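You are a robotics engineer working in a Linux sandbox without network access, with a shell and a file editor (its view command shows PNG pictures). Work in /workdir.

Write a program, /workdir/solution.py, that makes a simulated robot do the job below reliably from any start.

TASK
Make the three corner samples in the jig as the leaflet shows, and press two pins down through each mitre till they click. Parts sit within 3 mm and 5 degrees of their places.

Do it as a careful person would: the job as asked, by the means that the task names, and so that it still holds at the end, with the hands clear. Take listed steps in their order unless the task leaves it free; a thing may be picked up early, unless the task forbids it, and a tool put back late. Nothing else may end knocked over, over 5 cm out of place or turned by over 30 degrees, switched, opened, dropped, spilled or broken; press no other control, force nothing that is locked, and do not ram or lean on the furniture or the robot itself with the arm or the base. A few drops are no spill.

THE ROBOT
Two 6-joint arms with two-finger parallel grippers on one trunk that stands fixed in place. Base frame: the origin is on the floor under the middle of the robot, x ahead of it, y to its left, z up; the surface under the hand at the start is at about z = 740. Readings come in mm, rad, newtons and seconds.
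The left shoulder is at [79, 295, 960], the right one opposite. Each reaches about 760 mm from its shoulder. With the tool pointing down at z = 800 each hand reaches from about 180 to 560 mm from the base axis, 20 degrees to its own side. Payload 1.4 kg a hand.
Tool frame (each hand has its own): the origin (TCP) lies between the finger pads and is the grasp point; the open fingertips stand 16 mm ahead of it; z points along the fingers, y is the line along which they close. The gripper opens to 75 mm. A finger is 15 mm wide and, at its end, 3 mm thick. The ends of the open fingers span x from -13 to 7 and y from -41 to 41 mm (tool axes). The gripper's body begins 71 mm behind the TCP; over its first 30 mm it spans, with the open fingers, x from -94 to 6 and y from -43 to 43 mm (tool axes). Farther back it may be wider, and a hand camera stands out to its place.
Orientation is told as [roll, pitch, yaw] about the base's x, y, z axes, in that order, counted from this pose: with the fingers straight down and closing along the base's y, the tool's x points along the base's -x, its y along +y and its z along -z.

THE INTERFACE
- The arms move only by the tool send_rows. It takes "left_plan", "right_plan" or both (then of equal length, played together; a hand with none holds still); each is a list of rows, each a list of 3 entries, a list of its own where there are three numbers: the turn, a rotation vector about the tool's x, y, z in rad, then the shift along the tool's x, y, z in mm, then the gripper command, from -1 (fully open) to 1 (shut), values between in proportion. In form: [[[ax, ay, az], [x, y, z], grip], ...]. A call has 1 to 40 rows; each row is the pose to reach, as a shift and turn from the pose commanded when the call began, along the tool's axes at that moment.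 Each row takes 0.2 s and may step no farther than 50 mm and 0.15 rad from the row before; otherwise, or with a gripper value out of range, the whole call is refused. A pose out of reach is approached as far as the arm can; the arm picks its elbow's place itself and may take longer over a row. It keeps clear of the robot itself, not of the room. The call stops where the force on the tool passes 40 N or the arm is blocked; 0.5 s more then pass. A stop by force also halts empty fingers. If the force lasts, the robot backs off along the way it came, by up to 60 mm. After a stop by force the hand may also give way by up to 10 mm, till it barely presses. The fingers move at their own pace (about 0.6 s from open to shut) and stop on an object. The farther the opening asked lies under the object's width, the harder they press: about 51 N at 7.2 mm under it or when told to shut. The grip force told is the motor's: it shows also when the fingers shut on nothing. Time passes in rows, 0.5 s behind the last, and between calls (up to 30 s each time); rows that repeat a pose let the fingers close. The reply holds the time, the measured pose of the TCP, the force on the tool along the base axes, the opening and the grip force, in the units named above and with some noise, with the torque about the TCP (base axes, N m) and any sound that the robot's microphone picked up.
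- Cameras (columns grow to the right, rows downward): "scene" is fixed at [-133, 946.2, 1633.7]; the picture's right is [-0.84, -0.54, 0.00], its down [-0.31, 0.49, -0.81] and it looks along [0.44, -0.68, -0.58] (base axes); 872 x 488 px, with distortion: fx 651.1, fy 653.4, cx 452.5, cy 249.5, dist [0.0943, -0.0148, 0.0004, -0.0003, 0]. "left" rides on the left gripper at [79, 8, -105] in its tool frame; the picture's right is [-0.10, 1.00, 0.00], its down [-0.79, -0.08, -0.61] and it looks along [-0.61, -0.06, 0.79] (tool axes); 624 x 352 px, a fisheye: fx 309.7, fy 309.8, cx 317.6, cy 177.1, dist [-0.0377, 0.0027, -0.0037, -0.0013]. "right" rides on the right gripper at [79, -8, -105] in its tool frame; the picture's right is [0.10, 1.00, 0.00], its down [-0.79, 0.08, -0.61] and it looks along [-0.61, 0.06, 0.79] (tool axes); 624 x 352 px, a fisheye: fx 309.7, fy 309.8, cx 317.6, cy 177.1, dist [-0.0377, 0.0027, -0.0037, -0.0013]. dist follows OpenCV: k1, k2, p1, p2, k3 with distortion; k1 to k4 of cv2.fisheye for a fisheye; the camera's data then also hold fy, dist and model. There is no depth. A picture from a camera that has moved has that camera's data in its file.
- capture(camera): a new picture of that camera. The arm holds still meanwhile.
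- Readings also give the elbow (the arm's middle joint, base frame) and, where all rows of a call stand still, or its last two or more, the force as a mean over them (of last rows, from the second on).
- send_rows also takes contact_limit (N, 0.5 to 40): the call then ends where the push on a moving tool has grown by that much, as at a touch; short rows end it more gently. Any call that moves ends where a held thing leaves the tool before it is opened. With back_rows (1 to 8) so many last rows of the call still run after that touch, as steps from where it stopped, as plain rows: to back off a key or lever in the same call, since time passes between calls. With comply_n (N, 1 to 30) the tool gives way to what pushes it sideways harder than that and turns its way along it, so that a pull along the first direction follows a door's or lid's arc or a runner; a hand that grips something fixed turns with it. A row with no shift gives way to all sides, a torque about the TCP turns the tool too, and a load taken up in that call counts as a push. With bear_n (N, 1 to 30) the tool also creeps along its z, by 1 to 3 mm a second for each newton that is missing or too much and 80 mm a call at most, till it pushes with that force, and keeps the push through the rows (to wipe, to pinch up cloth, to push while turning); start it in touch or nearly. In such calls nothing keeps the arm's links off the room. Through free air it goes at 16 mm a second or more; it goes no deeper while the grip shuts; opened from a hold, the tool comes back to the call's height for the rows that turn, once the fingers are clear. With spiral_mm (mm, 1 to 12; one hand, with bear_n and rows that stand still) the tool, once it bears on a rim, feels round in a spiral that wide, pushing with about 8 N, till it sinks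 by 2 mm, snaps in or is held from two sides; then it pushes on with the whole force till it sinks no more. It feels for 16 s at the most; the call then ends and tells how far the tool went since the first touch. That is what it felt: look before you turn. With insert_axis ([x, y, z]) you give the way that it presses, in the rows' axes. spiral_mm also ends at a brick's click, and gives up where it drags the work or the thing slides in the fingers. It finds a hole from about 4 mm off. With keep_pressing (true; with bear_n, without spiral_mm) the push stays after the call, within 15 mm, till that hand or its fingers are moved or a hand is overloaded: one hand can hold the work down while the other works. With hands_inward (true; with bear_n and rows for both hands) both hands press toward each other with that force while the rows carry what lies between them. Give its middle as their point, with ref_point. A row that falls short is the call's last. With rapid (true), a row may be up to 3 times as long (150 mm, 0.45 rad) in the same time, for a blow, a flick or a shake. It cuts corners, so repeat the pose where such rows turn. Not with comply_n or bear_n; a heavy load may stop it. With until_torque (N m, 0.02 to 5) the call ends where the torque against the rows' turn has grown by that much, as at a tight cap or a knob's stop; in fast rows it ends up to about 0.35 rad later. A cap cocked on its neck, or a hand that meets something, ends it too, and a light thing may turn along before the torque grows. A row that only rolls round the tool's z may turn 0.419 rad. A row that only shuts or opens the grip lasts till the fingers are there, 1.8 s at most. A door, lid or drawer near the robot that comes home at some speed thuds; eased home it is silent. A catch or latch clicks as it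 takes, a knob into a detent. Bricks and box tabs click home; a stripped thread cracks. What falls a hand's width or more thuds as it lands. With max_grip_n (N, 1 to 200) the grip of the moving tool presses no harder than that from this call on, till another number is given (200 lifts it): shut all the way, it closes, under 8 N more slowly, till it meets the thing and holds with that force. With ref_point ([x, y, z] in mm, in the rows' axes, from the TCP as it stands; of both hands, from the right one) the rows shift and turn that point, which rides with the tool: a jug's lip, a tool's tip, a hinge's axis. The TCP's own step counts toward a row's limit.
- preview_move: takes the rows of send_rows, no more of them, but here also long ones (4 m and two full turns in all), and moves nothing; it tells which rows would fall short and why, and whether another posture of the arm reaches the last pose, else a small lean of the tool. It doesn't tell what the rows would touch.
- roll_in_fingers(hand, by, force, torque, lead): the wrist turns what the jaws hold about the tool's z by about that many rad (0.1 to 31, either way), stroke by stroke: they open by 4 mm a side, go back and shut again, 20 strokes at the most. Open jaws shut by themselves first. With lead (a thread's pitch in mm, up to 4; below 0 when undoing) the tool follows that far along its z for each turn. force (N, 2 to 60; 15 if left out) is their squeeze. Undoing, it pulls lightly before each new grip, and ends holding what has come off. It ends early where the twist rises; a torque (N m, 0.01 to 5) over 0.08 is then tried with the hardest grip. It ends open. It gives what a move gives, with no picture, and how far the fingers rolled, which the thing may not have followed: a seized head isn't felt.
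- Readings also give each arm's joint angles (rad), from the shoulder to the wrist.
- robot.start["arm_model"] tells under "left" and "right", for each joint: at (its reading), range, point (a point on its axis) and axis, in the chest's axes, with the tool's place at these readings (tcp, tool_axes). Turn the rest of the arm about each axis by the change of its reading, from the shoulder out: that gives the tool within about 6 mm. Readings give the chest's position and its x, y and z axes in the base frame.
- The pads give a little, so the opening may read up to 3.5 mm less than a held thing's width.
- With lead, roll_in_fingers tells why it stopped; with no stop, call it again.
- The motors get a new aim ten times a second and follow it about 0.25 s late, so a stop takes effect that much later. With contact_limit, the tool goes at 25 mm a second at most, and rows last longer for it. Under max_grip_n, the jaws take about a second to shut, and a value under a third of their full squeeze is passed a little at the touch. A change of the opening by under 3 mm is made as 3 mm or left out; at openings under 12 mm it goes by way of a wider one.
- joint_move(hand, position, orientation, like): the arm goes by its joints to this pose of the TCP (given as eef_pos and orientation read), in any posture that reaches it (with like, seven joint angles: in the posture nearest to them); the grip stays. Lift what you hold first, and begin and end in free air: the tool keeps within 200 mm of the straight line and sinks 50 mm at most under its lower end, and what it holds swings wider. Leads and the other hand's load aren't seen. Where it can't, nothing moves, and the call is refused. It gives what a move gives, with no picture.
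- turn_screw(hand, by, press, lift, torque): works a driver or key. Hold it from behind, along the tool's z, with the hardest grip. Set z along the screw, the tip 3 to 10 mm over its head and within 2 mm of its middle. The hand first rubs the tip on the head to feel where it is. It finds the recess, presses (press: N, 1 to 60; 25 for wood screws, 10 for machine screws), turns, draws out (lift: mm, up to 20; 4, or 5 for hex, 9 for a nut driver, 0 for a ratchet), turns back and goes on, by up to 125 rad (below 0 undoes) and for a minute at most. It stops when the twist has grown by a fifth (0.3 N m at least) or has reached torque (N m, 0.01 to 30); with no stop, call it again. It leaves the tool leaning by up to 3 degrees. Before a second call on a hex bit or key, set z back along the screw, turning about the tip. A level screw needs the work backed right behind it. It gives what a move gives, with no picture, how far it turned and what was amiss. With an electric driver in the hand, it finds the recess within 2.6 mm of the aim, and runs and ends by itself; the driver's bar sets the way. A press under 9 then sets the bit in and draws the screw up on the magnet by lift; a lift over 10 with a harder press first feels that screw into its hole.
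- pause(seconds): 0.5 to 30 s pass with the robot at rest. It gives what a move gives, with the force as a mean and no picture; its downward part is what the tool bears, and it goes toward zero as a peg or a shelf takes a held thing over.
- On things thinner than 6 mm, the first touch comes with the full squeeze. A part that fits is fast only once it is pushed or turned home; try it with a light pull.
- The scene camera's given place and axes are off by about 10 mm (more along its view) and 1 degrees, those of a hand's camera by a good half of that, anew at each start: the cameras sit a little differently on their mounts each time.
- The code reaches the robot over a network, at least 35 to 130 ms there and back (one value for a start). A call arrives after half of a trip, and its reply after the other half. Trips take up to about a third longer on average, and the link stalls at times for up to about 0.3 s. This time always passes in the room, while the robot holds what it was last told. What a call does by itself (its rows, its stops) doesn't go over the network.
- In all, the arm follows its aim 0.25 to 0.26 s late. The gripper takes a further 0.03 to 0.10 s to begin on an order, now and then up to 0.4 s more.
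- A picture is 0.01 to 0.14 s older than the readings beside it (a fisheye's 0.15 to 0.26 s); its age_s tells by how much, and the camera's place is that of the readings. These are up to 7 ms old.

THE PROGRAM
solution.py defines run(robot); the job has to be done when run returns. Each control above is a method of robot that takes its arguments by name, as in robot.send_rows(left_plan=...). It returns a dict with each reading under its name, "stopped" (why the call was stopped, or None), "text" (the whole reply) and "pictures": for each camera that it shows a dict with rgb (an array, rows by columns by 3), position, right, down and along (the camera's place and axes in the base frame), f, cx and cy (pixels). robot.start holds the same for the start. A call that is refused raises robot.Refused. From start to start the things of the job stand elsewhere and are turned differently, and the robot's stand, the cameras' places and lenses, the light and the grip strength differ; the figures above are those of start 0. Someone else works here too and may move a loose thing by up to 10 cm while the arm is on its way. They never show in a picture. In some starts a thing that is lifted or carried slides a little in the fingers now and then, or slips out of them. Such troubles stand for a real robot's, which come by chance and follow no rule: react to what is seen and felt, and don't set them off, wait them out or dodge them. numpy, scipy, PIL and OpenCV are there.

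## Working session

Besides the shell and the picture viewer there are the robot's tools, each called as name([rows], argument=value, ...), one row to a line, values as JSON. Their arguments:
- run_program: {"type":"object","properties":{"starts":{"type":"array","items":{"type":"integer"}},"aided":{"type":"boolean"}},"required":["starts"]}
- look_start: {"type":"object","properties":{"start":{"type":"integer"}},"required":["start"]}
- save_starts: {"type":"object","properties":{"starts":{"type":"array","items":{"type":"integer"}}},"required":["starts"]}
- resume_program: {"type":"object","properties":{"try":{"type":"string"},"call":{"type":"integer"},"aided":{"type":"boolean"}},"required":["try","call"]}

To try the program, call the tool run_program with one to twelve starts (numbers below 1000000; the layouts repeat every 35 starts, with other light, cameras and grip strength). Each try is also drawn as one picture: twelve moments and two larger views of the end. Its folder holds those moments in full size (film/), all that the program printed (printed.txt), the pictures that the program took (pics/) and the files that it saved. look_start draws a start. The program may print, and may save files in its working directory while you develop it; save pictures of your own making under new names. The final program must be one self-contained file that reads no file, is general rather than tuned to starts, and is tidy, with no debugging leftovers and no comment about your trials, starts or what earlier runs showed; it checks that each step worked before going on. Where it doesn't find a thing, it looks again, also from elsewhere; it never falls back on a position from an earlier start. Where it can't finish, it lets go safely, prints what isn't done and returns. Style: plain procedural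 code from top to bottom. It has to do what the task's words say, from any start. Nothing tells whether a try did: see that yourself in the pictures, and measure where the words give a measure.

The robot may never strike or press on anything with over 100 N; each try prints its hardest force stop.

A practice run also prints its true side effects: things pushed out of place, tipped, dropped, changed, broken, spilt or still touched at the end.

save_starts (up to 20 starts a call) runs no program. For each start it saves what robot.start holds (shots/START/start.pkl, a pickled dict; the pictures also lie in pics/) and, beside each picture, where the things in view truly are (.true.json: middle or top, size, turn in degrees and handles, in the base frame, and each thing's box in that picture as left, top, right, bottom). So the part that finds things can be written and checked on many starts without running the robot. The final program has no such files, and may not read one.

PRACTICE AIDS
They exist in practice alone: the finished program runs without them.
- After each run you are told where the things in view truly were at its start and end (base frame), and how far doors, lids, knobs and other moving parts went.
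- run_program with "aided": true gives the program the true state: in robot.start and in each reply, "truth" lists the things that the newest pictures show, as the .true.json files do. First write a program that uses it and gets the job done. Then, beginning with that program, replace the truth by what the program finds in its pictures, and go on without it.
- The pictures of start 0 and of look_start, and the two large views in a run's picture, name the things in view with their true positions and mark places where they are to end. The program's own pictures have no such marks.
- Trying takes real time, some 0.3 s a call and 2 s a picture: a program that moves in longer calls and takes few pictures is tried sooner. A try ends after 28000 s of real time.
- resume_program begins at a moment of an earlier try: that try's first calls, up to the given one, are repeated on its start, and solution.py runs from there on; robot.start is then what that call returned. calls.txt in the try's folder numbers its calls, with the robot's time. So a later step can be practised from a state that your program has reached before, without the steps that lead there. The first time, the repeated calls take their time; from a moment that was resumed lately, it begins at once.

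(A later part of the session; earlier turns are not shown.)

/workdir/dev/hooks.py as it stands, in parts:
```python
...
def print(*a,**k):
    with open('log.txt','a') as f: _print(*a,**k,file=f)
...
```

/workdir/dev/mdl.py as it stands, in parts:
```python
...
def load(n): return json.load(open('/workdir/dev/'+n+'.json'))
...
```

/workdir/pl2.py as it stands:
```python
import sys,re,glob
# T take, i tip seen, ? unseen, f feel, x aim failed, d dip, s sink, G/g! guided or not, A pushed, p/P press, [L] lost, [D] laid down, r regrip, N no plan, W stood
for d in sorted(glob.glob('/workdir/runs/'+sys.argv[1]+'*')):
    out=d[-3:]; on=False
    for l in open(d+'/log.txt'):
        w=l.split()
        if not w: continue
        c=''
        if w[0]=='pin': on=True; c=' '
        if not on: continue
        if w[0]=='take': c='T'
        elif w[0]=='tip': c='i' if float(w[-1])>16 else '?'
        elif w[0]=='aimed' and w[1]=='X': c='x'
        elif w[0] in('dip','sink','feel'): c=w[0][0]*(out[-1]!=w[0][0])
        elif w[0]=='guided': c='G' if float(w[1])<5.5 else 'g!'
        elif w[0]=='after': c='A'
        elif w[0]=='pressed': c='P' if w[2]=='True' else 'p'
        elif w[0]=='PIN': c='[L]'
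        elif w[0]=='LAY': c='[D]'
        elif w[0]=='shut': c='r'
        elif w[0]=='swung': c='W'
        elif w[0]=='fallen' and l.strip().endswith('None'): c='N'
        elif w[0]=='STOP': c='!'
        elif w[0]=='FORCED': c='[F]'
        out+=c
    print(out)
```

run_program(starts=[491,493,494,496,501,503,506,508,510,519,521,524], aided=true)

```text
start 491: the program ran to its end; ended at 1248 s after 997 calls; force stops 0; side effects: none; picture: runs/053_start491/film.png
truly, at the start (base frame, mm): upright sample leg middle [329.0, 112.0, 799.0], turned -96.0 degrees; lying sample leg middle [360.0, -345.0, 764.0], turned 41.0 degrees; upright sample leg middle [682.0, 76.0, 784.0], turned 89.0 degrees; lying sample leg middle [322.0, 25.0, 764.0], turned 73.0 degrees; upright sample leg middle [385.0, -86.0, 799.0], turned -22.0 degrees; lying sample leg middle [386.0, -244.0, 764.0], turned -41.0 degrees; corner sample job board middle [480.0, -82.0, 757.0], turned -90.0 degrees; pinning jig middle [540.0, -82.0, 798.0], turned -90.0 degrees; keepsake button middle [333.0, 438.0, 750.0], turned -90.0 degrees; peg holder middle [333.0, 498.0, 744.0], turned -90.0 degrees
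truly, at the end (base frame, mm): upright sample leg middle [540.0, 78.0, 811.0], turned -91.0 degrees; lying sample leg middle [540.0, 43.0, 846.0], turned -90.0 degrees; upright sample leg middle [540.0, -47.0, 811.0], turned -90.0 degrees; lying sample leg middle [540.0, -82.0, 846.0], turned -90.0 degrees; upright sample leg middle [540.0, -172.0, 811.0], turned -90.0 degrees; lying sample leg middle [540.0, -207.0, 846.0], turned -90.0 degrees; keepsake button middle [333.0, 438.0, 750.0], turned -90.0 degrees; peg holder middle [333.0, 498.0, 744.0], turned -90.0 degrees; keepsake plate middle [333.0, 538.0, 750.0], turned -90.0 degrees
seated [1, 1, 1, 1, 1, 1] pinned 6 t 1248 pics 256 cpu 142 real 2334

start 493: the program ran to its end; ended at 1258 s after 1006 calls; force stops 0; side effects: none; picture: runs/053_start493/film.png
truly, at the start (base frame, mm): upright sample leg middle [438.0, 243.0, 799.0], turned 161.0 degrees; lying sample leg middle [399.0, -464.0, 764.0], turned 98.0 degrees; upright sample leg middle [680.0, 213.0, 799.0], turned -102.0 degrees; lying sample leg middle [376.0, -330.0, 764.0], turned -33.0 degrees; upright sample leg middle [562.0, 206.0, 799.0], turned 130.0 degrees; lying sample leg middle [527.0, -373.0, 764.0], turned 148.0 degrees; corner sample job board middle [530.0, -132.0, 757.0], turned -90.0 degrees; pinning jig middle [590.0, -132.0, 798.0], turned -90.0 degrees; keepsake button middle [383.0, 388.0, 750.0], turned -90.0 degrees
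truly, at the end (base frame, mm): upright sample leg middle [554.0, 25.0, 811.0], turned -91.0 degrees; lying sample leg middle [554.0, -10.0, 846.0], turned -91.0 degrees; upright sample leg middle [554.0, -100.0, 811.0], turned -91.0 degrees; lying sample leg middle [554.0, -135.0, 846.0], turned -91.0 degrees; upright sample leg middle [553.0, -225.0, 811.0], turned -90.0 degrees; lying sample leg middle [553.0, -260.0, 846.0], turned -90.0 degrees; keepsake plate middle [383.0, 488.0, 750.0], turned -90.0 degrees; keepsake button middle [383.0, 388.0, 750.0], turned -90.0 degrees; peg holder middle [383.0, 448.0, 744.0], turned -90.0 degrees
seated [1, 1, 1, 1, 1, 1] pinned 6 t 1258 pics 275 cpu 91 real 2532

start 494: the program ran to its end; ended at 1243 s after 1015 calls; force stops 0; side effects: none; picture: runs/053_start494/film.png
truly, at the start (base frame, mm): upright sample leg middle [690.0, 340.0, 799.0], turned -32.0 degrees; lying sample leg middle [674.0, -303.0, 764.0], turned 57.0 degrees; upright sample leg middle [432.0, 244.0, 799.0], turned 105.0 degrees; lying sample leg middle [393.0, 124.0, 764.0], turned 49.0 degrees; upright sample leg middle [445.0, 485.0, 799.0], turned 111.0 degrees; lying sample leg middle [680.0, -184.0, 764.0], turned -98.0 degrees; corner sample job board middle [530.0, 68.0, 757.0], turned -90.0 degrees; pinning jig middle [590.0, 68.0, 798.0], turned -90.0 degrees; keepsake button middle [383.0, 588.0, 750.0], turned -90.0 degrees
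truly, at the end (base frame, mm): upright sample leg middle [572.0, 228.0, 811.0], turned -89.0 degrees; lying sample leg middle [573.0, 192.0, 846.0], turned -89.0 degrees; upright sample leg middle [574.0, 103.0, 811.0], turned -89.0 degrees; lying sample leg middle [575.0, 68.0, 846.0], turned -89.0 degrees; upright sample leg middle [577.0, -22.0, 811.0], turned -89.0 degrees; lying sample leg middle [577.0, -57.0, 846.0], turned -89.0 degrees; corner pin middle [572.0, 236.0, 849.0], turned -32.0 degrees
seated [1, 1, 1, 1, 1, 1] pinned 6 t 1243 pics 274 cpu 72 real 2551

start 496: the program ran to its end; ended at 1253 s after 990 calls; force stops 0; side effects: none; picture: runs/053_start496/film.png
truly, at the start (base frame, mm): upright sample leg middle [468.0, 328.0, 799.0], turned -123.0 degrees; lying sample leg middle [390.0, -160.0, 764.0], turned -5.0 degrees; upright sample leg middle [691.0, 377.0, 799.0], turned 160.0 degrees; lying sample leg middle [436.0, 47.0, 764.0], turned 88.0 degrees; upright sample leg middle [454.0, 403.0, 799.0], turned 126.0 degrees; lying sample leg middle [367.0, -81.0, 764.0], turned 50.0 degrees; corner sample job board middle [530.0, 18.0, 757.0], turned -90.0 degrees; pinning jig middle [590.0, 18.0, 798.0], turned -90.0 degrees; keepsake button middle [383.0, 538.0, 750.0], turned -90.0 degrees
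truly, at the end (base frame, mm): upright sample leg middle [571.0, 174.0, 811.0], turned -92.0 degrees; lying sample leg middle [570.0, 138.0, 846.0], turned -92.0 degrees; upright sample leg middle [567.0, 49.0, 811.0], turned -92.0 degrees; lying sample leg middle [567.0, 13.0, 846.0], turned -92.0 degrees; upright sample leg middle [564.0, -76.0, 811.0], turned -92.0 degrees; lying sample leg middle [563.0, -112.0, 846.0], turned -92.0 degrees; keepsake button middle [383.0, 538.0, 750.0], turned -90.0 degrees; peg holder middle [383.0, 598.0, 744.0], turned -90.0 degrees
seated [1, 1, 1, 1, 1, 1] pinned 6 t 1253 pics 261 cpu 82 real 2515

start 501: the program ran to its end; ended at 1426 s after 979 calls; force stops 0; side effects: none; picture: runs/053_start501/film.png
truly, at the start (base frame, mm): upright sample leg middle [464.0, 343.0, 799.0], turned 99.0 degrees; lying sample leg middle [695.0, -407.0, 764.0], turned 126.0 degrees; upright sample leg middle [681.0, 368.0, 799.0], turned -108.0 degrees; lying sample leg middle [408.0, -239.0, 764.0], turned -96.0 degrees; upright sample leg middle [398.0, 195.0, 799.0], turned 106.0 degrees; lying sample leg middle [406.0, -97.0, 764.0], turned 78.0 degrees; corner sample job board middle [530.0, -32.0, 757.0], turned -90.0 degrees; pinning jig middle [590.0, -32.0, 798.0], turned -90.0 degrees; keepsake button middle [383.0, 488.0, 750.0], turned -90.0 degrees
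truly, at the end (base frame, mm): upright sample leg middle [552.0, 128.0, 811.0], turned -90.0 degrees; lying sample leg middle [552.0, 93.0, 846.0], turned -90.0 degrees; upright sample leg middle [553.0, 3.0, 811.0], turned -90.0 degrees; lying sample leg middle [554.0, -32.0, 846.0], turned -90.0 degrees; upright sample leg middle [554.0, -122.0, 811.0], turned -90.0 degrees; lying sample leg middle [555.0, -157.0, 846.0], turned -90.0 degrees; keepsake button middle [383.0, 488.0, 750.0], turned -90.0 degrees; peg holder middle [383.0, 548.0, 744.0], turned -90.0 degrees
seated [1, 1, 1, 1, 1, 1] pinned 5 t 1426 pics 256 cpu 101 real 2500

start 503: the program ran to its end; ended at 1429 s after 1111 calls; force stops 0; side effects: none; picture: runs/053_start503/film.png
truly, at the start (base frame, mm): upright sample leg middle [355.0, 168.0, 790.0], turned 72.0 degrees; lying sample leg middle [338.0, -374.0, 749.0], turned -125.0 degrees; upright sample leg middle [540.0, 55.0, 799.0], turned 115.0 degrees; lying sample leg middle [396.0, -118.0, 764.0], turned 133.0 degrees; upright sample leg middle [485.0, 62.0, 799.0], turned 95.0 degrees; lying sample leg middle [591.0, -413.0, 764.0], turned 16.0 degrees; corner sample job board middle [530.0, -182.0, 757.0], turned -90.0 degrees; pinning jig middle [590.0, -182.0, 798.0], turned -90.0 degrees; keepsake button middle [383.0, 338.0, 750.0], turned -90.0 degrees
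truly, at the end (base frame, mm): upright sample leg middle [578.0, -22.0, 811.0], turned -90.0 degrees; lying sample leg middle [578.0, -57.0, 846.0], turned -91.0 degrees; upright sample leg middle [578.0, -147.0, 811.0], turned -90.0 degrees; lying sample leg middle [578.0, -182.0, 846.0], turned -91.0 degrees; upright sample leg middle [578.0, -272.0, 811.0], turned -91.0 degrees; lying sample leg middle [578.0, -308.0, 846.0], turned -91.0 degrees; corner pin middle [579.0, -14.0, 849.0], turned -20.0 degrees; corner pin middle [579.0, -23.0, 851.0], turned 141.0 degrees; corner pin middle [578.0, -139.0, 849.0], turned -94.0 degrees; corner pin middle [578.0, -148.0, 849.0], turned -42.0 degrees; keepsake plate middle [383.0, 438.0, 750.0], turned -90.0 degrees; peg holder middle [383.0, 398.0, 744.0], turned -90.0 degrees; keepsake button middle [383.0, 338.0, 750.0], turned -90.0 degrees
seated [1, 1, 1, 1, 1, 1] pinned 6 t 1429 pics 284 cpu 84 real 2689

start 506: the program ran to its end; ended at 1889 s after 1452 calls; force stops 2, the hardest at 47 N; side effects: none; picture: runs/053_start506/film.png
truly, at the start (base frame, mm): upright sample leg middle [369.0, 300.0, 799.0], turned -95.0 degrees; lying sample leg middle [688.0, -293.0, 764.0], turned -78.0 degrees; upright sample leg middle [544.0, 346.0, 799.0], turned 12.0 degrees; lying sample leg middle [524.0, -210.0, 764.0], turned -5.0 degrees; upright sample leg middle [633.0, 457.0, 799.0], turned -119.0 degrees; lying sample leg middle [396.0, 166.0, 764.0], turned 71.0 degrees; corner sample job board middle [530.0, 68.0, 757.0], turned -90.0 degrees; pinning jig middle [590.0, 68.0, 798.0], turned -90.0 degrees; keepsake button middle [383.0, 588.0, 750.0], turned -90.0 degrees
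truly, at the end (base frame, mm): upright sample leg middle [548.0, 228.0, 811.0], turned -90.0 degrees; lying sample leg middle [548.0, 192.0, 846.0], turned -90.0 degrees; upright sample leg middle [549.0, 103.0, 811.0], turned -90.0 degrees; lying sample leg middle [549.0, 68.0, 846.0], turned -90.0 degrees; upright sample leg middle [549.0, -22.0, 811.0], turned -90.0 degrees; lying sample leg middle [549.0, -58.0, 846.0], turned -90.0 degrees; corner pin middle [548.0, 236.0, 849.0], turned -142.0 degrees
seated [1, 1, 1, 1, 1, 1] pinned 5 t 1889 pics 382 cpu 172 real 3215

start 508: the program ran to its end; ended at 1585 s after 1091 calls; force stops 0; side effects: none; picture: runs/053_start508/film.png
truly, at the start (base frame, mm): upright sample leg middle [392.0, 378.0, 799.0], turned 79.0 degrees; lying sample leg middle [663.0, -357.0, 764.0], turned -60.0 degrees; upright sample leg middle [513.0, 27.0, 799.0], turned -128.0 degrees; lying sample leg middle [422.0, -394.0, 764.0], turned 8.0 degrees; upright sample leg middle [674.0, 107.0, 799.0], turned 63.0 degrees; lying sample leg middle [393.0, -44.0, 764.0], turned -100.0 degrees; corner sample job board middle [530.0, 18.0, 757.0], turned -90.0 degrees; pinning jig middle [590.0, 18.0, 798.0], turned -90.0 degrees
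truly, at the end (base frame, mm): upright sample leg middle [555.0, 172.0, 811.0], turned -91.0 degrees; lying sample leg middle [554.0, 137.0, 846.0], turned -91.0 degrees; upright sample leg middle [553.0, 47.0, 811.0], turned -91.0 degrees; lying sample leg middle [552.0, 12.0, 846.0], turned -91.0 degrees; upright sample leg middle [550.0, -78.0, 811.0], turned -91.0 degrees; lying sample leg middle [550.0, -113.0, 846.0], turned -91.0 degrees
seated [1, 1, 1, 1, 1, 1] pinned 6 t 1585 pics 286 cpu 124 real 2615

start 510: the program ran to its end; ended at 1311 s after 1122 calls; force stops 0; side effects: none; picture: runs/053_start510/film.png
truly, at the start (base frame, mm): upright sample leg middle [672.0, 287.0, 799.0], turned 30.0 degrees; lying sample leg middle [488.0, -438.0, 764.0], turned -14.0 degrees; upright sample leg middle [580.0, 260.0, 799.0], turned -153.0 degrees; lying sample leg middle [398.0, -195.0, 764.0], turned 88.0 degrees; upright sample leg middle [525.0, 199.0, 799.0], turned 160.0 degrees; lying sample leg middle [664.0, -382.0, 764.0], turned 119.0 degrees; corner sample job board middle [530.0, -32.0, 757.0], turned -90.0 degrees; pinning jig middle [590.0, -32.0, 798.0], turned -90.0 degrees; keepsake button middle [383.0, 488.0, 750.0], turned -90.0 degrees
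truly, at the end (base frame, mm): upright sample leg middle [564.0, 129.0, 811.0], turned -91.0 degrees; lying sample leg middle [564.0, 94.0, 846.0], turned -90.0 degrees; upright sample leg middle [563.0, 4.0, 811.0], turned -91.0 degrees; lying sample leg middle [563.0, -31.0, 846.0], turned -91.0 degrees; upright sample leg middle [562.0, -120.0, 811.0], turned -90.0 degrees; lying sample leg middle [562.0, -156.0, 846.0], turned -91.0 degrees
seated [1, 1, 1, 1, 1, 1] pinned 6 t 1311 pics 298 cpu 94 real 2660

start 519: the program ran to its end; ended at 1406 s after 1057 calls; force stops 0; side effects: none; picture: runs/053_start519/film.png
truly, at the start (base frame, mm): upright sample leg middle [667.0, 468.0, 799.0], turned 11.0 degrees; lying sample leg middle [530.0, -343.0, 764.0], turned 27.0 degrees; upright sample leg middle [469.0, 213.0, 799.0], turned -138.0 degrees; lying sample leg middle [682.0, -261.0, 764.0], turned -38.0 degrees; upright sample leg middle [396.0, 83.0, 799.0], turned -105.0 degrees; lying sample leg middle [468.0, -166.0, 764.0], turned 3.0 degrees; corner sample job board middle [530.0, 68.0, 757.0], turned -90.0 degrees; pinning jig middle [590.0, 68.0, 798.0], turned -90.0 degrees
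truly, at the end (base frame, mm): upright sample leg middle [548.0, 228.0, 811.0], turned -89.0 degrees; lying sample leg middle [549.0, 193.0, 846.0], turned -88.0 degrees; upright sample leg middle [551.0, 103.0, 811.0], turned -89.0 degrees; lying sample leg middle [552.0, 68.0, 846.0], turned -88.0 degrees; upright sample leg middle [554.0, -22.0, 811.0], turned -89.0 degrees; lying sample leg middle [555.0, -57.0, 846.0], turned -89.0 degrees; corner pin middle [548.0, 236.0, 849.0], turned -85.0 degrees
seated [1, 1, 1, 1, 1, 1] pinned 6 t 1406 pics 267 cpu 121 real 2594

start 521: the program ran to its end; ended at 1556 s after 1261 calls; force stops 0; side effects: none; picture: runs/053_start521/film.png
truly, at the start (base frame, mm): upright sample leg middle [379.0, 46.0, 799.0], turned -88.0 degrees; lying sample leg middle [643.0, -482.0, 764.0], turned -17.0 degrees; upright sample leg middle [752.0, 210.0, 749.0], turned 42.0 degrees; lying sample leg middle [403.0, -334.0, 764.0], turned 36.0 degrees; upright sample leg middle [409.0, 420.0, 754.0], turned -19.0 degrees; lying sample leg middle [577.0, -421.0, 758.0], turned -90.0 degrees; keepsake button middle [382.0, 438.0, 750.0], turned -89.0 degrees; peg holder middle [383.0, 498.0, 744.0], turned -90.0 degrees; keepsake plate middle [383.0, 538.0, 750.0], turned -90.0 degrees; corner sample job board middle [530.0, -82.0, 757.0], turned -90.0 degrees; pinning jig middle [590.0, -82.0, 798.0], turned -90.0 degrees
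truly, at the end (base frame, mm): upright sample leg middle [561.0, 78.0, 811.0], turned -91.0 degrees; lying sample leg middle [561.0, 43.0, 846.0], turned -90.0 degrees; upright sample leg middle [562.0, -47.0, 811.0], turned -90.0 degrees; lying sample leg middle [562.0, -82.0, 846.0], turned -90.0 degrees; upright sample leg middle [562.0, -172.0, 811.0], turned -90.0 degrees; lying sample leg middle [562.0, -207.0, 846.0], turned -90.0 degrees; keepsake button middle [382.0, 438.0, 750.0], turned -89.0 degrees; peg holder middle [383.0, 498.0, 744.0], turned -90.0 degrees; keepsake plate middle [383.0, 538.0, 750.0], turned -90.0 degrees
seated [1, 1, 1, 1, 1, 1] pinned 6 t 1556 pics 322 cpu 108 real 2865

start 524: the program ran to its end; ended at 1140 s after 929 calls; force stops 0; side effects: none; picture: runs/053_start524/film.png
truly, at the start (base frame, mm): upright sample leg middle [662.0, 373.0, 799.0], turned -155.0 degrees; lying sample leg middle [585.0, -427.0, 758.0], turned -19.0 degrees; upright sample leg middle [682.0, 153.0, 799.0], turned 25.0 degrees; lying sample leg middle [399.0, -423.0, 764.0], turned -29.0 degrees; upright sample leg middle [602.0, 251.0, 799.0], turned 132.0 degrees; lying sample leg middle [380.0, -239.0, 764.0], turned -149.0 degrees; corner sample job board middle [530.0, -32.0, 757.0], turned -90.0 degrees; pinning jig middle [590.0, -32.0, 798.0], turned -90.0 degrees; keepsake button middle [383.0, 488.0, 750.0], turned -90.0 degrees
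truly, at the end (base frame, mm): upright sample leg middle [550.0, 129.0, 811.0], turned -88.0 degrees; lying sample leg middle [551.0, 94.0, 846.0], turned -88.0 degrees; upright sample leg middle [555.0, 5.0, 811.0], turned -88.0 degrees; lying sample leg middle [556.0, -30.0, 846.0], turned -88.0 degrees; upright sample leg middle [559.0, -120.0, 811.0], turned -88.0 degrees; lying sample leg middle [560.0, -155.0, 846.0], turned -88.0 degrees; corner pin middle [550.0, 138.0, 851.0], turned -73.0 degrees; keepsake button middle [383.0, 488.0, 750.0], turned -90.0 degrees; peg holder middle [383.0, 548.0, 744.0], turned -90.0 degrees; keepsake plate middle [383.0, 588.0, 750.0], turned -90.0 degrees
seated [1, 1, 1, 1, 1, 1] pinned 6 t 1140 pics 246 cpu 66 real 2362
```

```bash
cd /workdir; mkdir -p src_bak53; cp src/* src_bak53/; ls runs/053_start501 | head -3; python pl2.py 053 | cut -c1-220; grep -c SURPRISE runs/053*/log.txt; grep -h "moved\|^draw" runs/053*/log.txt | cut -c1-120
```

```text
S.pkl
c001.pkl
c002.pkl
491 TidsGAdP TidsGAdP TidsGAdP TidsGAdP TididsGAdP TidsGAdP
493 TidsGAdP TidsGAdP TididsGAdP TidsGAdP TidsGAdP TidsGAdP
494 TidsGAdP TididsGAdP TidsGAdP TidsGAdpdpdP TidsGAdP TididsGAdP
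496 TidsGAdP TidsGAdP TidsGAdP TididididsGAdP TidsGAdP TidsGAdP
501 Tidi!x[L]TN TidsGAdP TidsGAdP TidsGAdP TidsGAdP TidsGAdP
503 TididsGAdP TidsGAdP TidsGAdP TidsGAdP TidsGAdP TididsGAdP
506 TidsGAdP TidsGAdP TididsGAd!P TidsGAdpdpdP TidsGAdpdpdpdpdpdpdpdpdpdp[L]TN TidsGAdP
508 TidsGAdP TidsGAdP TidsGAdP TidsGAdP TidsGAdP TidsGAdP
510 TidsGAdP TidsGAdP TidsidsGAdP TidsGAdP TidididsGAdP TidsGAdP
519 TidsGAdP TidsGAdP TidsGAdP TidsGAdP TidsGAdP TidsGAdP
521 TidsGAdP TidsGAdP TididsGAdP TidsGAdP TidsGAdP TiWiWifidididsGAdP
524 TidsGAdP TidsGAdP TidsGAdP TidsGAdP TidsGAdP TidsGAdP
runs/053_start491/log.txt:0
runs/053_start493/log.txt:1
runs/053_start494/log.txt:3
runs/053_start496/log.txt:2
runs/053_start501/log.txt:1
runs/053_start503/log.txt:0
runs/053_start506/log.txt:0
runs/053_start508/log.txt:1
runs/053_start510/log.txt:5
runs/053_start519/log.txt:1
runs/053_start521/log.txt:2
runs/053_start524/log.txt:0
draw 0.860084309129061 right [-59.7   0.5  19.5] [ 0.  0. -1.]
  moved [ 0.1 -2.   0.   0.   0.  -3.7] [ 510.18 -132.83  749.  ]
  moved [1.  0.5 0.  0.  0.  0. ] [ 510.38 -134.79  749.  ]
draw 0.9339182847609141 left [-59.7  -0.5  19.5] [ 0.  0. -1.]
  moved [-0.3  2.   0.   0.   0.  11.5] [503.71  57.81 749.  ]
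  moved [-0.   0.   0.   0.   0.   0.2] [503.32  59.83 749.  ]
draw 2.015190498348196 left [-59.7  -37.23  19.16] [ 0.   -0.3  -0.96]
  moved [  3.1  -0.7   0.    0.    0.  -31.6] [505.1   -2.62 749.  ]
  moved [-0.  0.  0.  0.  0. -0.] [508.18  -3.33 749.  ]
draw 1.1258690831369789 right [-59.7   -2.77  19.16] [ 0.    0.3  -0.96]
  moved [ 1.1 -0.5  0.   0.   0.   8.7] [502.06 -39.02 749.  ]
  moved [-0.  -0.1  0.   0.   0.   0. ] [503.22 -39.47 749.  ]
draw 0.8589770141709676 right [-59.7   0.5  19.5] [ 0.  0. -1.]
  moved [ 0.2  0.1  0.   0.   0.  -2.1] [ 507.01 -177.67  749.  ]
  moved [-0.  -0.   0.   0.   0.  -0.1] [ 507.23 -177.58  749.  ]
draw 0.8757094865391477 left [-59.7  -0.5  19.5] [ 0.  0. -1.]
  moved [-0.   0.4  0.   0.   0.   0.4] [497.2  77.7 749. ]
  moved [-0.  0.  0.  0.  0.  0.] [497.14  78.11 749.  ]
draw 2.511952280169684 left [-59.7  -37.23  19.16] [ 0.   -0.3  -0.96]
  moved [  2.7  -3.2   0.    0.    0.  -14.3] [495.67  22.56 749.  ]
  moved [-0.  -0.   0.   0.   0.   0.1] [498.46  19.44 749.  ]
draw 1.0456646948161317 right [-59.7   0.5  19.5] [ 0.  0. -1.]
  moved [ 0.5  0.6  0.   0.   0.  -7.7] [502.36 -29.35 749.  ]
  moved [ 0.   0.   0.   0.   0.  -0.1] [502.93 -28.8  749.  ]
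draw 0.8786803199052841 left [-59.7  -0.5  19.5] [ 0.  0. -1.]
  moved [ 0.9  1.4  0.   0.   0.  23.9] [501.52  44.49 749.  ]
  moved [ 0.  -0.   0.   0.   0.   0.1] [502.4   45.89 749.  ]
draw 0.8801207740312995 right [-59.7   0.5  19.5] [ 0.  0. -1.]
  moved [ 0.3 -0.6  0.   0.   0.   3.8] [503.19 -84.92 749.  ]
  moved [-0.2 -0.1  0.   0.   0.   0.2] [503.52 -85.54 749.  ]
draw 1.1083524209423952 right [-59.7   -2.77  19.16] [ 0.    0.3  -0.96]
  moved [ 2.9 -0.7  0.   0.   0.  34.6] [502.53 -40.11 749.  ]
  moved [0.  0.  0.  0.  0.  0.1] [505.43 -40.62 749.  ]
```

```bash
cd /workdir; cat pv; ./pv 053_start501 1 | cut -c1-200 | head -70
```

```text
#!/bin/bash
# pv run_start pinNo [filter] : a pin's log
awk -v k=$2 '/^pin/{n++} n==k' runs/$1/log.txt | sed -E 's/ +/ /g; s/\[ /[/g; s/ \]/]/g; s/([0-9]\.[0-9])[0-9]+/\1/g; s/^ //' | grep -v "^hole${3:+\|$3}" | awk '/^sink/{s=$0; next} {if(s)print s; s=""; print}' | cut -c1-${W:-120}
pin ('red', 0) ('right', array([0.4 , 0.1, 0.2])) t 793 
take -60.0 gap 2.7 [1.1 0.0 11.9]
head 98 -2.0 0.6
tip 98 [-1.1 -0.4] 64
ready True False [0.1 -0. 11.8] [9.9 0.2 34.8] lean 0.0 room 6.7 |
aimed 2 101 [-0.1 -0.0] | 
held [-0.4 -0.1 0.] |
dip 102 [0.8 0.4 -0.0] [-2.6 -1. 1.] | 
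dip 103 [1.1 0.5 -0.1] [1.1 -0.4 4.9] | 
head 105 -1.5 0.6
tip 105 [-0.7 0.5] 50
ready True False [-0.4 0. 11.8] [9.2 0.0 34.9] lean 0.0 room 7.0 |
STOP jump right stopped (right hand): the held thing left the tool; the commanded pose is now the measured one
aimed X 108 [0, 0]
PIN LOST [59.3 -82.8 142.1] 
take -82.0 gap 14.1 [2.2 -0.4 11.6]
seek 45 114 0.6 [46.4 -123.8 117.2] [0.1 -0.9 -0.4] | true [-96. -101. 12.] t3 d [144.5 -34.1 100.1] along 12.7 est t66
refit 116 0.5 [47.3 -123.3 115.3] [0.1 -0.9 -0.3] 23.0 0.2 0.3 | unseen
seek 70 118 0.6 [48.8 -149.6 112.6] [0.0 -0.9 -0.1] | true [-97. 19. 12.] t3 d [146.5 -181. 99.1] along 173.8 est t83
refit 120 0.5 [49.7 -149.3 110.5] [0.0 -0.9 -0.1] 24.0 0.2 0.4 | true [-97. 19. 12.] t3 d [147.5 -180.7 96.8] along 174.
fallen (array([51.1, -173.6 , 107.1]), array([-0.0, 0.9, 0.1])) None
```

```bash
cd /workdir; ./pv 053_start506 5 | cut -c1-200 | head -110; grep -n STOP runs/053_start506/log.txt | cut -c1-250
```

```text
pin ('grey', 1) ('left', array([0.4 , -0.3, -0.4])) t 1288 
take -20.0 gap 2.5 [1.4 -0.1 12.0]
head 238 -1.5 0.5
tip 238 [-1.4 1.2] 38
ready True False [1. 0. 11.9] [10.1 -0.5 35.2] lean 0.0 room 6.2 |
aimed 1 240 [-0.1 0.2] | 
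held [-0.4 0.1 0.] |
dip 241 [-1.1 0.2 -2.2] [-1.3 1.2 0.7] | 
dip 242 [-1.8 0.4 -5.5] [-1. 0.6 -0.6] | 
sink 2 [-0.7 0.2 11.6] [-1.2 1.2 1.6] | 
guided 2.7 [-0.8 -0. 12.0] | 
push 4 [-0.6 0.3 10.7] [-0.2 -0.6 2.9] 2.5 | stops so far: 2, the hardest at 47 N
push 8 [-0.8 0.3 9.1] [-0.6 0. 7.4] 2.5 | stops so far: 2, the hardest at 47 N
push 12 [-1.2 0.4 7.9] [1.6 0.9 11.7] 2.5 | stops so far: 2, the hardest at 47 N
push 16 [-2.2 0.8 6.0] [-1.2 -0.1 14.] 2.5 | stops so far: 2, the hardest at 47 N
after 253 7.2 | 
aimed 4 258 [0.2 -0.0] | 
dip 259 [-2.6 0.9 6.1] [-1.9 0.5 -0.3] | 
push 4 [-2.4 0.9 5.2] [3.6 -1.6 6.7] 0.0 | stops so far: 2, the hardest at 47 N
push 8 [-4.2 1.4 2.9] [-2.1 1.4 6.9] 0.0 | stops so far: 2, the hardest at 47 N
push 12 [-5.7 1.9 0.7] [-1. 0.3 10.6] 0.0 | stops so far: 2, the hardest at 47 N
push 16 [-5.7 1.9 0.6] [0.8 -0.3 15.3] 0.0 | stops so far: 2, the hardest at 47 N
push 20 [-5.7 1.9 0.5] [-0.9 -0.1 19.9] 0.0 | stops so far: 2, the hardest at 47 N
pressed 264 False | 
aimed 1 266 [0.2 0.0] | 
dip 267 [-2.8 1.0 4.3] [0.4 -0.4 0.4] | 
push 4 [-5.9 2.3 0.5] [-0.5 0.5 5.] 0.0 | stops so far: 2, the hardest at 47 N
pressed 268 False | 
aimed 3 272 [-0.2 0.2] | 
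dip 273 [0.0 -0.1 6.7] [-3.3 1.3 0.4] | 
push 4 [-3.5 1.2 1.0] [-1.3 0.8 4.2] 0.0 | stops so far: 2, the hardest at 47 N
push 8 [-4.2 1.5 0.8] [0.8 -1.2 8.1] 0.0 | stops so far: 2, the hardest at 47 N
push 12 [-4.8 1.6 0.7] [0.8 0.3 11.3] 0.0 | stops so far: 2, the hardest at 47 N
push 16 [-5.1 1.7 0.6] [-0.6 0.4 15.1] 0.0 | stops so far: 2, the hardest at 47 N
push 20 [-5.3 1.8 0.4] [2.2 -0.3 21.6] 0.0 | stops so far: 2, the hardest at 47 N
pressed 278 False | 
aimed 2 281 [-0.4 0.2] | 
dip 282 [-1.4 0.4 4.6] [-0.3 0.4 0.4] | 
push 4 [-2.8 1.1 1.1] [-0.7 0.1 4.8] 0.0 | stops so far: 2, the hardest at 47 N
push 8 [-3.0 1.1 1.0] [1.1 -1. 7.9] 0.0 | stops so far: 2, the hardest at 47 N
push 12 [-5. 1.9 0.6] [1.1 -0.1 12.6] 0.0 | stops so far: 2, the hardest at 47 N
push 16 [-5.1 1.9 0.5] [-0.7 0.5 16.9] 0.0 | stops so far: 2, the hardest at 47 N
pressed 286 False | 
aimed 2 289 [-0.3 0.2] | 
dip 290 [-4.0 1.5 2.6] [-2.9 -0.3 0.4] | 
push 4 [-4.7 2.0 0.6] [0.6 -0.7 5.] 0.0 | stops so far: 2, the hardest at 47 N
push 8 [-4.9 2.2 0.5] [-1.3 0.8 8.3] 0.0 | stops so far: 2, the hardest at 47 N
pressed 292 False | 
aimed 1 294 [-0.1 0.0] | 
dip 295 [-0.2 -0.0 4.1] [-2. 0.6 0.3] | 
push 4 [-0.5 0.0 1.6] [2.9 -0.7 6.6] 0.0 | stops so far: 2, the hardest at 47 N
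push 8 [-0.7 0.0 1.5] [-0.5 -0.1 7.6] 0.0 | stops so far: 2, the hardest at 47 N
push 12 [-1.1 0.1 1.3] [-2.4 1.1 11.9] 0.0 | stops so far: 2, the hardest at 47 N
push 16 [-1.8 0.3 1.3] [-1.7 0.6 15.] 0.0 | stops so far: 2, the hardest at 47 N
push 20 [-1.8 0.4 1.1] [-0.7 -0.3 20.] 0.0 | stops so far: 2, the hardest at 47 N
push 24 [-2.0 0.6 1.0] [-0.2 0.5 25.2] 0.0 | stops so far: 2, the hardest at 47 N
pressed 301 False | 
aimed 3 305 [0.1 -0.1] | 
dip 306 [-2.7 1.2 5.2] [-2.7 0.7 0.] | 
push 4 [-6.4 2.8 0.6] [-1.7 0.8 3.3] 0.0 | stops so far: 2, the hardest at 47 N
push 8 [-7.0 3.0 0.4] [-2.4 0. 6.1] 0.0 | stops so far: 2, the hardest at 47 N
pressed 308 False | 
aimed 2 311 [-0.1 0.0] | 
dip 312 [-1.4 0.6 3.6] [0.3 0.6 0.2] | 
push 4 [-1.9 0.8 1.2] [-1. 0.3 5.3] 0.0 | stops so far: 2, the hardest at 47 N
push 8 [-2.9 1.1 1.0] [-4. 1.2 5.9] 0.0 | stops so far: 2, the hardest at 47 N
push 12 [-4.5 1.8 0.5] [-0.5 -0.2 12.3] 0.0 | stops so far: 2, the hardest at 47 N
pressed 315 False | 
aimed 2 318 [0.1 -0.2] | 
dip 319 [-3.5 1.5 6.2] [-1.2 0.8 0.5] | 
push 4 [-6.0 2.6 0.6] [-3. 0.7 4.5] 0.0 | stops so far: 2, the hardest at 47 N
push 8 [-6.8 2.9 0.5] [1.2 -0.9 8.8] 0.0 | stops so far: 2, the hardest at 47 N
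pressed 321 False | 
aimed 1 323 [-0.2 0.2] | 
dip 324 [1.6 -0.8 5.7] [-0.1 -0.2 0.6] | 
push 4 [0.1 -0.3 1.6] [-0.3 -0.5 5.2] 0.0 | stops so far: 2, the hardest at 47 N
push 8 [0.0 -0.3 1.5] [-1.4 0.5 7.8] 0.0 | stops so far: 2, the hardest at 47 N
push 12 [-0.5 -0.2 1.4] [-0.4 0.1 11.4] 0.0 | stops so far: 2, the hardest at 47 N
push 16 [-0.7 -0.2 1.3] [2.1 -1.2 16.9] 0.0 | stops so far: 2, the hardest at 47 N
push 20 [-0.8 -0.2 1.2] [-0.3 0. 19.2] 0.0 | stops so far: 2, the hardest at 47 N
push 24 [-0.9 -0.1 1.1] [-0.4 -0.3 23.9] 0.0 | stops so far: 2, the hardest at 47 N
pressed 330 False | 
PIN LOST [64.3 30.5 137.6] stops so far: 2, the hardest at 47 N
take 34.0 gap 14.0 [0.6 -0.0 10.7]
seek 45 336 0.5 [51.0 -28.7 100.6] [-0.0 1. 0.0] | true [20. -82. 100.] t0 d [30.9 65.8 0.9] along 65.3 est t91
refit 338 0.5 [51.2 -28.7 100.5] [-0.0 1. 0.0] 24.5 0.0 0.1 | true [19. 34. 100.] t0 d [31.8 -50.2 0.9] along -51.1 est 
seek 70 340 0.5 [50.3 -25.9 100.7] [0.0 -1. -0.0] | true [18. 168. 100.] t0 d [33.4 -206.4 0.3] along 208.2 est t88
refit 342 0.4 [49.9 -25.9 101.1] [0.0 -1. -0.0] 24.0 0.1 0.3 | true [-101. 58. 12.] t3 d [151.5 -96.5 88.9] along 102.1 
seek 100 344 0.5 [50.4 -107.9 106.9] [0.1 0.9 -0.1] | true [20. -91. 101.] t0 d [31.9 -4.7 4.] along -1.7 est t81
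refit 346 0.4 [50.5 -108.0 106.3] [0.1 0.9 -0.1] 1.0 0.2 0.0 | true [19. 34. 100.] t0 d [32.8 -129.7 4.7] along -125.3 e
seek 100 348 0.5 [50.0 103.1 114.3] [0.0 -0.9 -0.2] | true [18. 168. 100.] t0 d [32.2 -77.1 11.9] along 73.8 est t79
refit 350 0.4 [50.6 103.4 113.5] [-0.0 -0.9 -0.1] 27.0 0.3 0.3 | true [18. 168. 100.] t0 d [32.5 -76.9 11.5] along 73.6 
seek 150 352 0.5 [50.9 -4.8 99.8] [-0.0 1. 0.0] | unseen
refit 354 0.5 [50.9 -4.8 99.8] [-0.0 1. 0.0] 23.0 0.3 0.5 | true [18. 168. 100.] t0 d [32.5 -160.3 0.3] along -161.2 est
fallen (array([50.1 , 18.6, 100.8]), array([0.0, -1. , -0.0])) None
127:  STOP jump right stopped (right hand): the held thing left the tool; the commanded pose is now the measured one
129:  STOP right stopped in row 2 (right hand): the force on the tool passed its limit at 40 N (the readings are from after the stop); the commanded pose is now the measured one stops so far: 1, the hardest at 40 N | stopped in row 2 (right hand): th
247:  STOP left stopped in row 3 (left hand): the force on the tool passed its limit at 47 N (the readings are from after the stop); the commanded pose is now the measured one heard: snap | stops so far: 2, the hardest at 47 N | stopped in row 3 (lef
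```

```bash
cd /workdir; cat > t151.py <<'E'
import sys,pickle,glob,numpy as np
run=sys.argv[1]; seen={}
for f in sorted(glob.glob(f'runs/{run}/c[0-9]*.pkl')):
    d=pickle.load(open(f,'rb'))
    for t in d['truth'] or []:
        if t['name']=='corner pin' and t['tilt']>30:
            seen.setdefault(tuple(np.round(t['centre']).astype(int).tolist())+(t['tilt'],t['yaw']),[]).append(int(f[-7:-4]))
for k,v in seen.items(): print(k,v[:30])
E
python t151.py 053_start501; grep -n -i "snap\|heard" runs/053_start506/calls.txt | cut -c1-200 | head; sed -n 1,8p runs/053_start506/calls.txt | cut -c1-200; cat runs/053_start501/printed.txt | cut -c1-300; sed -n 1,160p src/i_loose.py
```

```text
(590, -65, 762, 87, 18.0) [119]
(341, -4, 795, 32, -116.0) [204]
1 3.6 s joint_move
2 5.2 s joint_move
3 8.5 s send_rows
4 9.3 s joint_move
5 9.4 s capture
6 13.3 s send_rows
7 14.1 s joint_move
8 14.1 s capture
seated [1, 1, 1, 1, 1, 1] pinned 5 t 1426 pics 256 cpu 101 real 2500


# ---------------------------------------------------------------- finding a pin that has fallen

ALONG_PIN = np.r_[np.linspace(1, PIN_LENGTH - 2, 12), -5, -3, PIN_LENGTH + 2, PIN_LENGTH + 4]  # on it, then beyond its ends


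def shifted(image, step):
    return cv2.warpAffine(image, np.c_[np.eye(2), step], image.shape[1::-1], borderMode=cv2.BORDER_REPLICATE)


def mark_streaks(picture):
    """Adds maps to a located picture: how far the known scene is, and for eight directions how much a thin line
    stands out at each pixel, with how much that tells."""
    uv = grid(np.arange(0, 352, 2.0), np.arange(0, 624, 2.0))[:, ::-1]
    rays, pins = pixel_rays(picture, uv), [(S['pin body'], shift(top)) for top in S['pins'] if top is not None]
    distance, _, material, normal = cast(seen_from(picture['pose'], world_items() + pins) + picture['own'], rays)
    distance = np.minimum(distance, 2000)
    free = in_frame(picture, uv) & (material != MATERIAL['hand']) & (material != MATERIAL['unknown'])
    free, plain, distance, face = [np.kron(a.reshape(176, 312), np.ones((2, 2))).astype(np.float32) for a in (
        free, material <= MATERIAL['green'], distance, (normal * rays).sum(1) * distance + 1000 * material)]
    edgeless = np.where(cv2.morphologyEx(face, cv2.MORPH_GRADIENT, np.ones((4, 4))) < 0.1, 1, 0.15)
    plain, streaks = cv2.erode(plain, np.ones((5, 5))), []
    for c, s in zip(np.cos(np.arange(8) * np.pi / 8), np.sin(np.arange(8) * np.pi / 8)):
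        middle = sum(shifted(picture['soft'], (t * c, t * s)) for t in range(-2, 3)) / 5 + 10
        left, right = shifted(middle, (-3 * s, 3 * c)), shifted(middle, (3 * s, -3 * c))
        share = ((middle - left) * (right - left)).sum(2) / (((right - left) ** 2).sum(2) + 1)
        ground = np.log(np.maximum(left + np.clip(share, -0.1, 1.1)[..., None] * (right - left), 5))
        change = np.log(middle) - ground
        greyer = -(change * unit(ground - ground.mean(2, keepdims=True))).sum(2)
        streak = np.hypot(np.maximum(greyer, 0), change.mean(2) * (0.1 + 0.4 * plain))
        tells = edgeless / (1 + (norm(np.log(left / right)) / 0.25) ** 2)
        streaks.append(np.dstack([tells * np.tanh(np.maximum(streak - 0.008, 0) / 0.05), tells]))
    picture['distance'] = cv2.erode(distance, np.ones((3, 3))) * cv2.erode(free, np.ones((7, 7)))
    picture['streaks'] = (255 * np.vstack(streaks)).round().astype(np.uint8)


def pin_shows(pictures, heads, shanks):
    """How well the pictures show a pin with each of these heads and directions, from 0 to 1."""
    sums = np.zeros((len(heads), len(ALONG_PIN), 2)) + (0, 75)
    for picture in pictures:
        P = apply(inv(picture['pose']), heads[:, None] + ALONG_PIN[:, None] * shanks[:, None])
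        uv = project(picture, P)
        way = uv[:, 11] - uv[:, 0]
        direction = np.round(np.arctan2(way[:, 1], way[:, 0]) * 8 / np.pi) % 8
        weight = in_frame(picture, uv) * (norm(P) < sample(picture['distance'], uv) + 4) * np.minimum(norm(way) / 25, 1.7)[:, None] ** 2
        sums += weight[..., None] * sample(picture['streaks'], uv + direction[:, None, None] * (0, 352))
    shown = sums[..., 0] / sums[..., 1]
    return shown[:, :12].mean(1) - 0.3 * shown[:, 12:].mean(1)


def fit_pin(pictures, heads, shanks, reach):
    """Breeds a pin's head and direction from these seeds till the pictures show it best."""
    world, random = obstacles(), np.random.default_rng(0)
    near = ((world['high'] > heads[0] - 45) & (world['low'] < heads[0] + 45)).all(1)
    for spread in np.geomspace(reach, 0.2, 14):
        room = depths(world['planes'][near], np.vstack([heads + t * shanks for t in (0, 12, PIN_LENGTH)])).min(1, initial=9).reshape(3, -1)
        misfit = np.minimum(np.abs(room - 1.2), 5).min(0) + np.maximum(0.5 - room, 0).sum(0) + np.minimum(room[[0, 2]] - 2, 5).clip(0).sum(0) / 4
        shows = pin_shows(pictures, heads, shanks) - 0.03 * misfit
        order = np.argsort(-shows)
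        best, parents = {'head': heads[order[0]], 'shank': shanks[order[0]], 'shows': shows[order[0]]}, np.resize(order[:20], 400)
        steps = random.normal(size=(2, 400, 3)) * spread * (random.random((400, 3)) < 0.7) * (np.arange(400) >= 20)[:, None]
        ends = heads[parents] + steps[0], heads[parents] + PIN_LENGTH * shanks[parents] + 0.7 * steps.sum(0)
        shanks = unit(ends[1] - ends[0])
        heads = (ends[0] + ends[1] - PIN_LENGTH * shanks) / 2
    return best


def seek_pin(pictures, place, reach):
    """The likeliest pins in the pictures within reach of a place, the best first."""
    seeds, shanks, random = [], [], np.random.default_rng(0)
    for picture in pictures:
        if 'streaks' not in picture:
            mark_streaks(picture)
        streaks = picture['streaks'][..., 0].reshape(8, 352, 624) / 255
        strength = gaussian_filter(streaks.max(0), 2) * (picture['distance'] > 0)
        v, u = np.nonzero((strength == cv2.dilate(strength, np.ones((5, 5)))) & (strength > 0.1))
        angle, eye = streaks[:, v, u].argmax(0) * np.pi / 8, picture['pose'][:3, 3]
        ray, next_ray = [pixel_rays(picture, np.c_[u + t * np.cos(angle), v + t * np.sin(angle)]) @ picture['pose'][:3, :3].T for t in (0, 1)]
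        spots = eye + ray * (picture['distance'][v, u, None] - 1)
        use = np.argsort(-strength[v, u] * (norm((spots - place)[:, :2]) < reach))[:150]
        seeds.append(spots[use])
        shanks.append(unit(np.cross(np.cross(ray, next_ray), UP))[use])
    seeds, shanks = np.repeat(np.vstack(seeds), 24, 0), np.repeat(np.vstack(shanks), 24, 0)
    shanks = unit(shanks + random.normal(size=seeds.shape) * 0.15)
    heads = seeds + random.normal(size=seeds.shape) * 0.7 - shanks * random.uniform(4, 21, (len(seeds), 1))
    shows, fits = pin_shows(pictures, heads, shanks) - (norm((seeds - place)[:, :2]) > reach), []
    for _ in range(6):
        near = norm(seeds - seeds[shows.argmax()]) < 14
        fits.append(fit_pin(pictures, heads[near], shanks[near], 3))
        shows[near] = -1
    return sorted(fits, key=lambda fit: -fit['shows'])


def head_shows(picture, found):
    """How much wider than its shank a found pin looks, each half mm from 6 mm before its head to 6 mm beyond its tip."""
    view = inv(picture['pose'])
    P = apply(view, found['head'] + np.arange(-6, PIN_LENGTH + 6.1, 0.5)[:, None] * found['shank'])
    across = np.cross(unit(P), view[:3, :3] @ found['shank'])
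    uv = project(picture, P[:, None] + np.array([-3.8, -1.5, 1.5, 3.8])[:, None] * unit(across)[:, None])
    logs = np.log(sample(picture['soft'], uv) + 10)
    wide = np.tanh(np.c_[norm(logs[:, 0] - logs[:, 1]), norm(logs[:, 3] - logs[:, 2])] / 0.3)
    bulge = np.sqrt(np.maximum(wide - 0.5 * np.roll(wide, 7, 0) - 0.5 * np.roll(wide, -7, 0), 0).prod(1))
    shown = (in_frame(picture, uv) & (norm(P)[:, None] < sample(picture['distance'], uv) + 6)).all(1)
    return bulge * shown * norm(across) * (180 / norm(P)) ** 3


def refit_pin(pictures, found, ends):
    """Fits a found pin anew with the latest pictures, and sets its head at that one of these ends where it looks widest."""
    for picture in pictures:
        if 'streaks' not in picture:
            mark_streaks(picture)
    found = fit_pin(pictures, found['head'][None], found['shank'][None], 2)
    along = np.arange(-6, PIN_LENGTH + 6.1, 0.5)
    bulge = gaussian_filter(sum(head_shows(picture, found) for picture in pictures), 1)
    bulge += 0.08 + 1.2 * np.clip(found['shank'][2], -0.06, 0.06) * np.sign(along - PIN_LENGTH / 2)  # the head's end lies higher
    bulge *= sum(np.exp(-0.5 * ((along - end) / 2.5) ** 2) for end in ends)
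    way = np.sign(PIN_LENGTH / 2 - along[bulge.argmax()])
    note('   refit', DEV['n'], '%.2f' % found['shows'], found['head'], found['shank'], along[bulge.argmax()], '%.2f %.2f' % (bulge[:37].max(), bulge[37:].max()), loose_truth(found))
    head = found['head'] + (along[bulge.argmax()] - 0.5 * way) * found['shank']
    return dict(found, head=head, shank=way * found['shank'], sure=abs(bulge[:37].max() - bulge[37:].max()) > 0.17)


def near_viewpoints(hand, place):
    """Postures from which the hand has a near and free view of a place: joint angles, and the camera's poses."""
    mount, world, views = S[hand]['mount'], obstacles(), []
    for yaw, pitch, distance in grid(np.arange(-2, 2.1, 0.4), np.arange(-0.5, 0.6, 0.25), [175, 215, 260]):
        T = tool_pose(place, yaw, pitch) @ shift(-mount[:3, 3] - distance * unit(16 * UP - mount[:3, 3]))
        q, ray = joints_for(hand, T), apply(inv(T @ mount), place)
        if q is not None and posture_cost(q) < 1.5 and clearance(world, hand_solids(T, 75), 15) == 15:
            if cast(seen_from(T @ mount, world_items()), unit(ray)[None])[0][0] > distance - 3 and arm_clearance(world, hand, q) > 0:
                views.append((q, T @ mount))
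    return [np.array(part) for part in zip(*views)] or viewpoints(hand)


def find_pin(hand, place):
    """Looks for a fallen pin, first round the place where it was lost. Gives it with the pictures of it, or None."""
    pictures, spots = [], grid(np.arange(-200, 201, 20.0), np.arange(-440, 441, 20.0), [8.0])
    spots[(np.abs(spots[:, :2] - (JIG_X, 0)) < (15, 180)).all(1), 2] = SAMPLE_TOP
    for reach in (45, 70, 100, 100, 150, 220, 400, 400):
        for _ in range(2 if pictures else 3):
            look_for(spots[norm((spots - place)[:, :2]) < reach], 220, pictures)
        found = seek_pin(pictures, place, reach + 25)[0]
        note('  seek', reach, DEV['n'], '%.2f' % found['shows'], found['head'], found['shank'], loose_truth(found))
        if found['shows'] > 0.3:
            middle = found['head'] + PIN_LENGTH / 2 * found['shank']
            views = {hand: near_viewpoints(hand, middle)}
            for _ in range(2):
                look_for(middle[None], 170, pictures, views)
            found = refit_pin(pictures, found, (0.5, PIN_LENGTH - 0.5))
            if found['shows'] > 0.66 or found['shows'] > 0.5 and found['sure']:
                return dict(found, pictures=pictures[-4:])
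    return None


# ---------------------------------------------------------------- taking up a pin that has fallen

STRIP_X, STRIP_HALF, STRIP_TOP = -59.7, 12.1, 11.6
```

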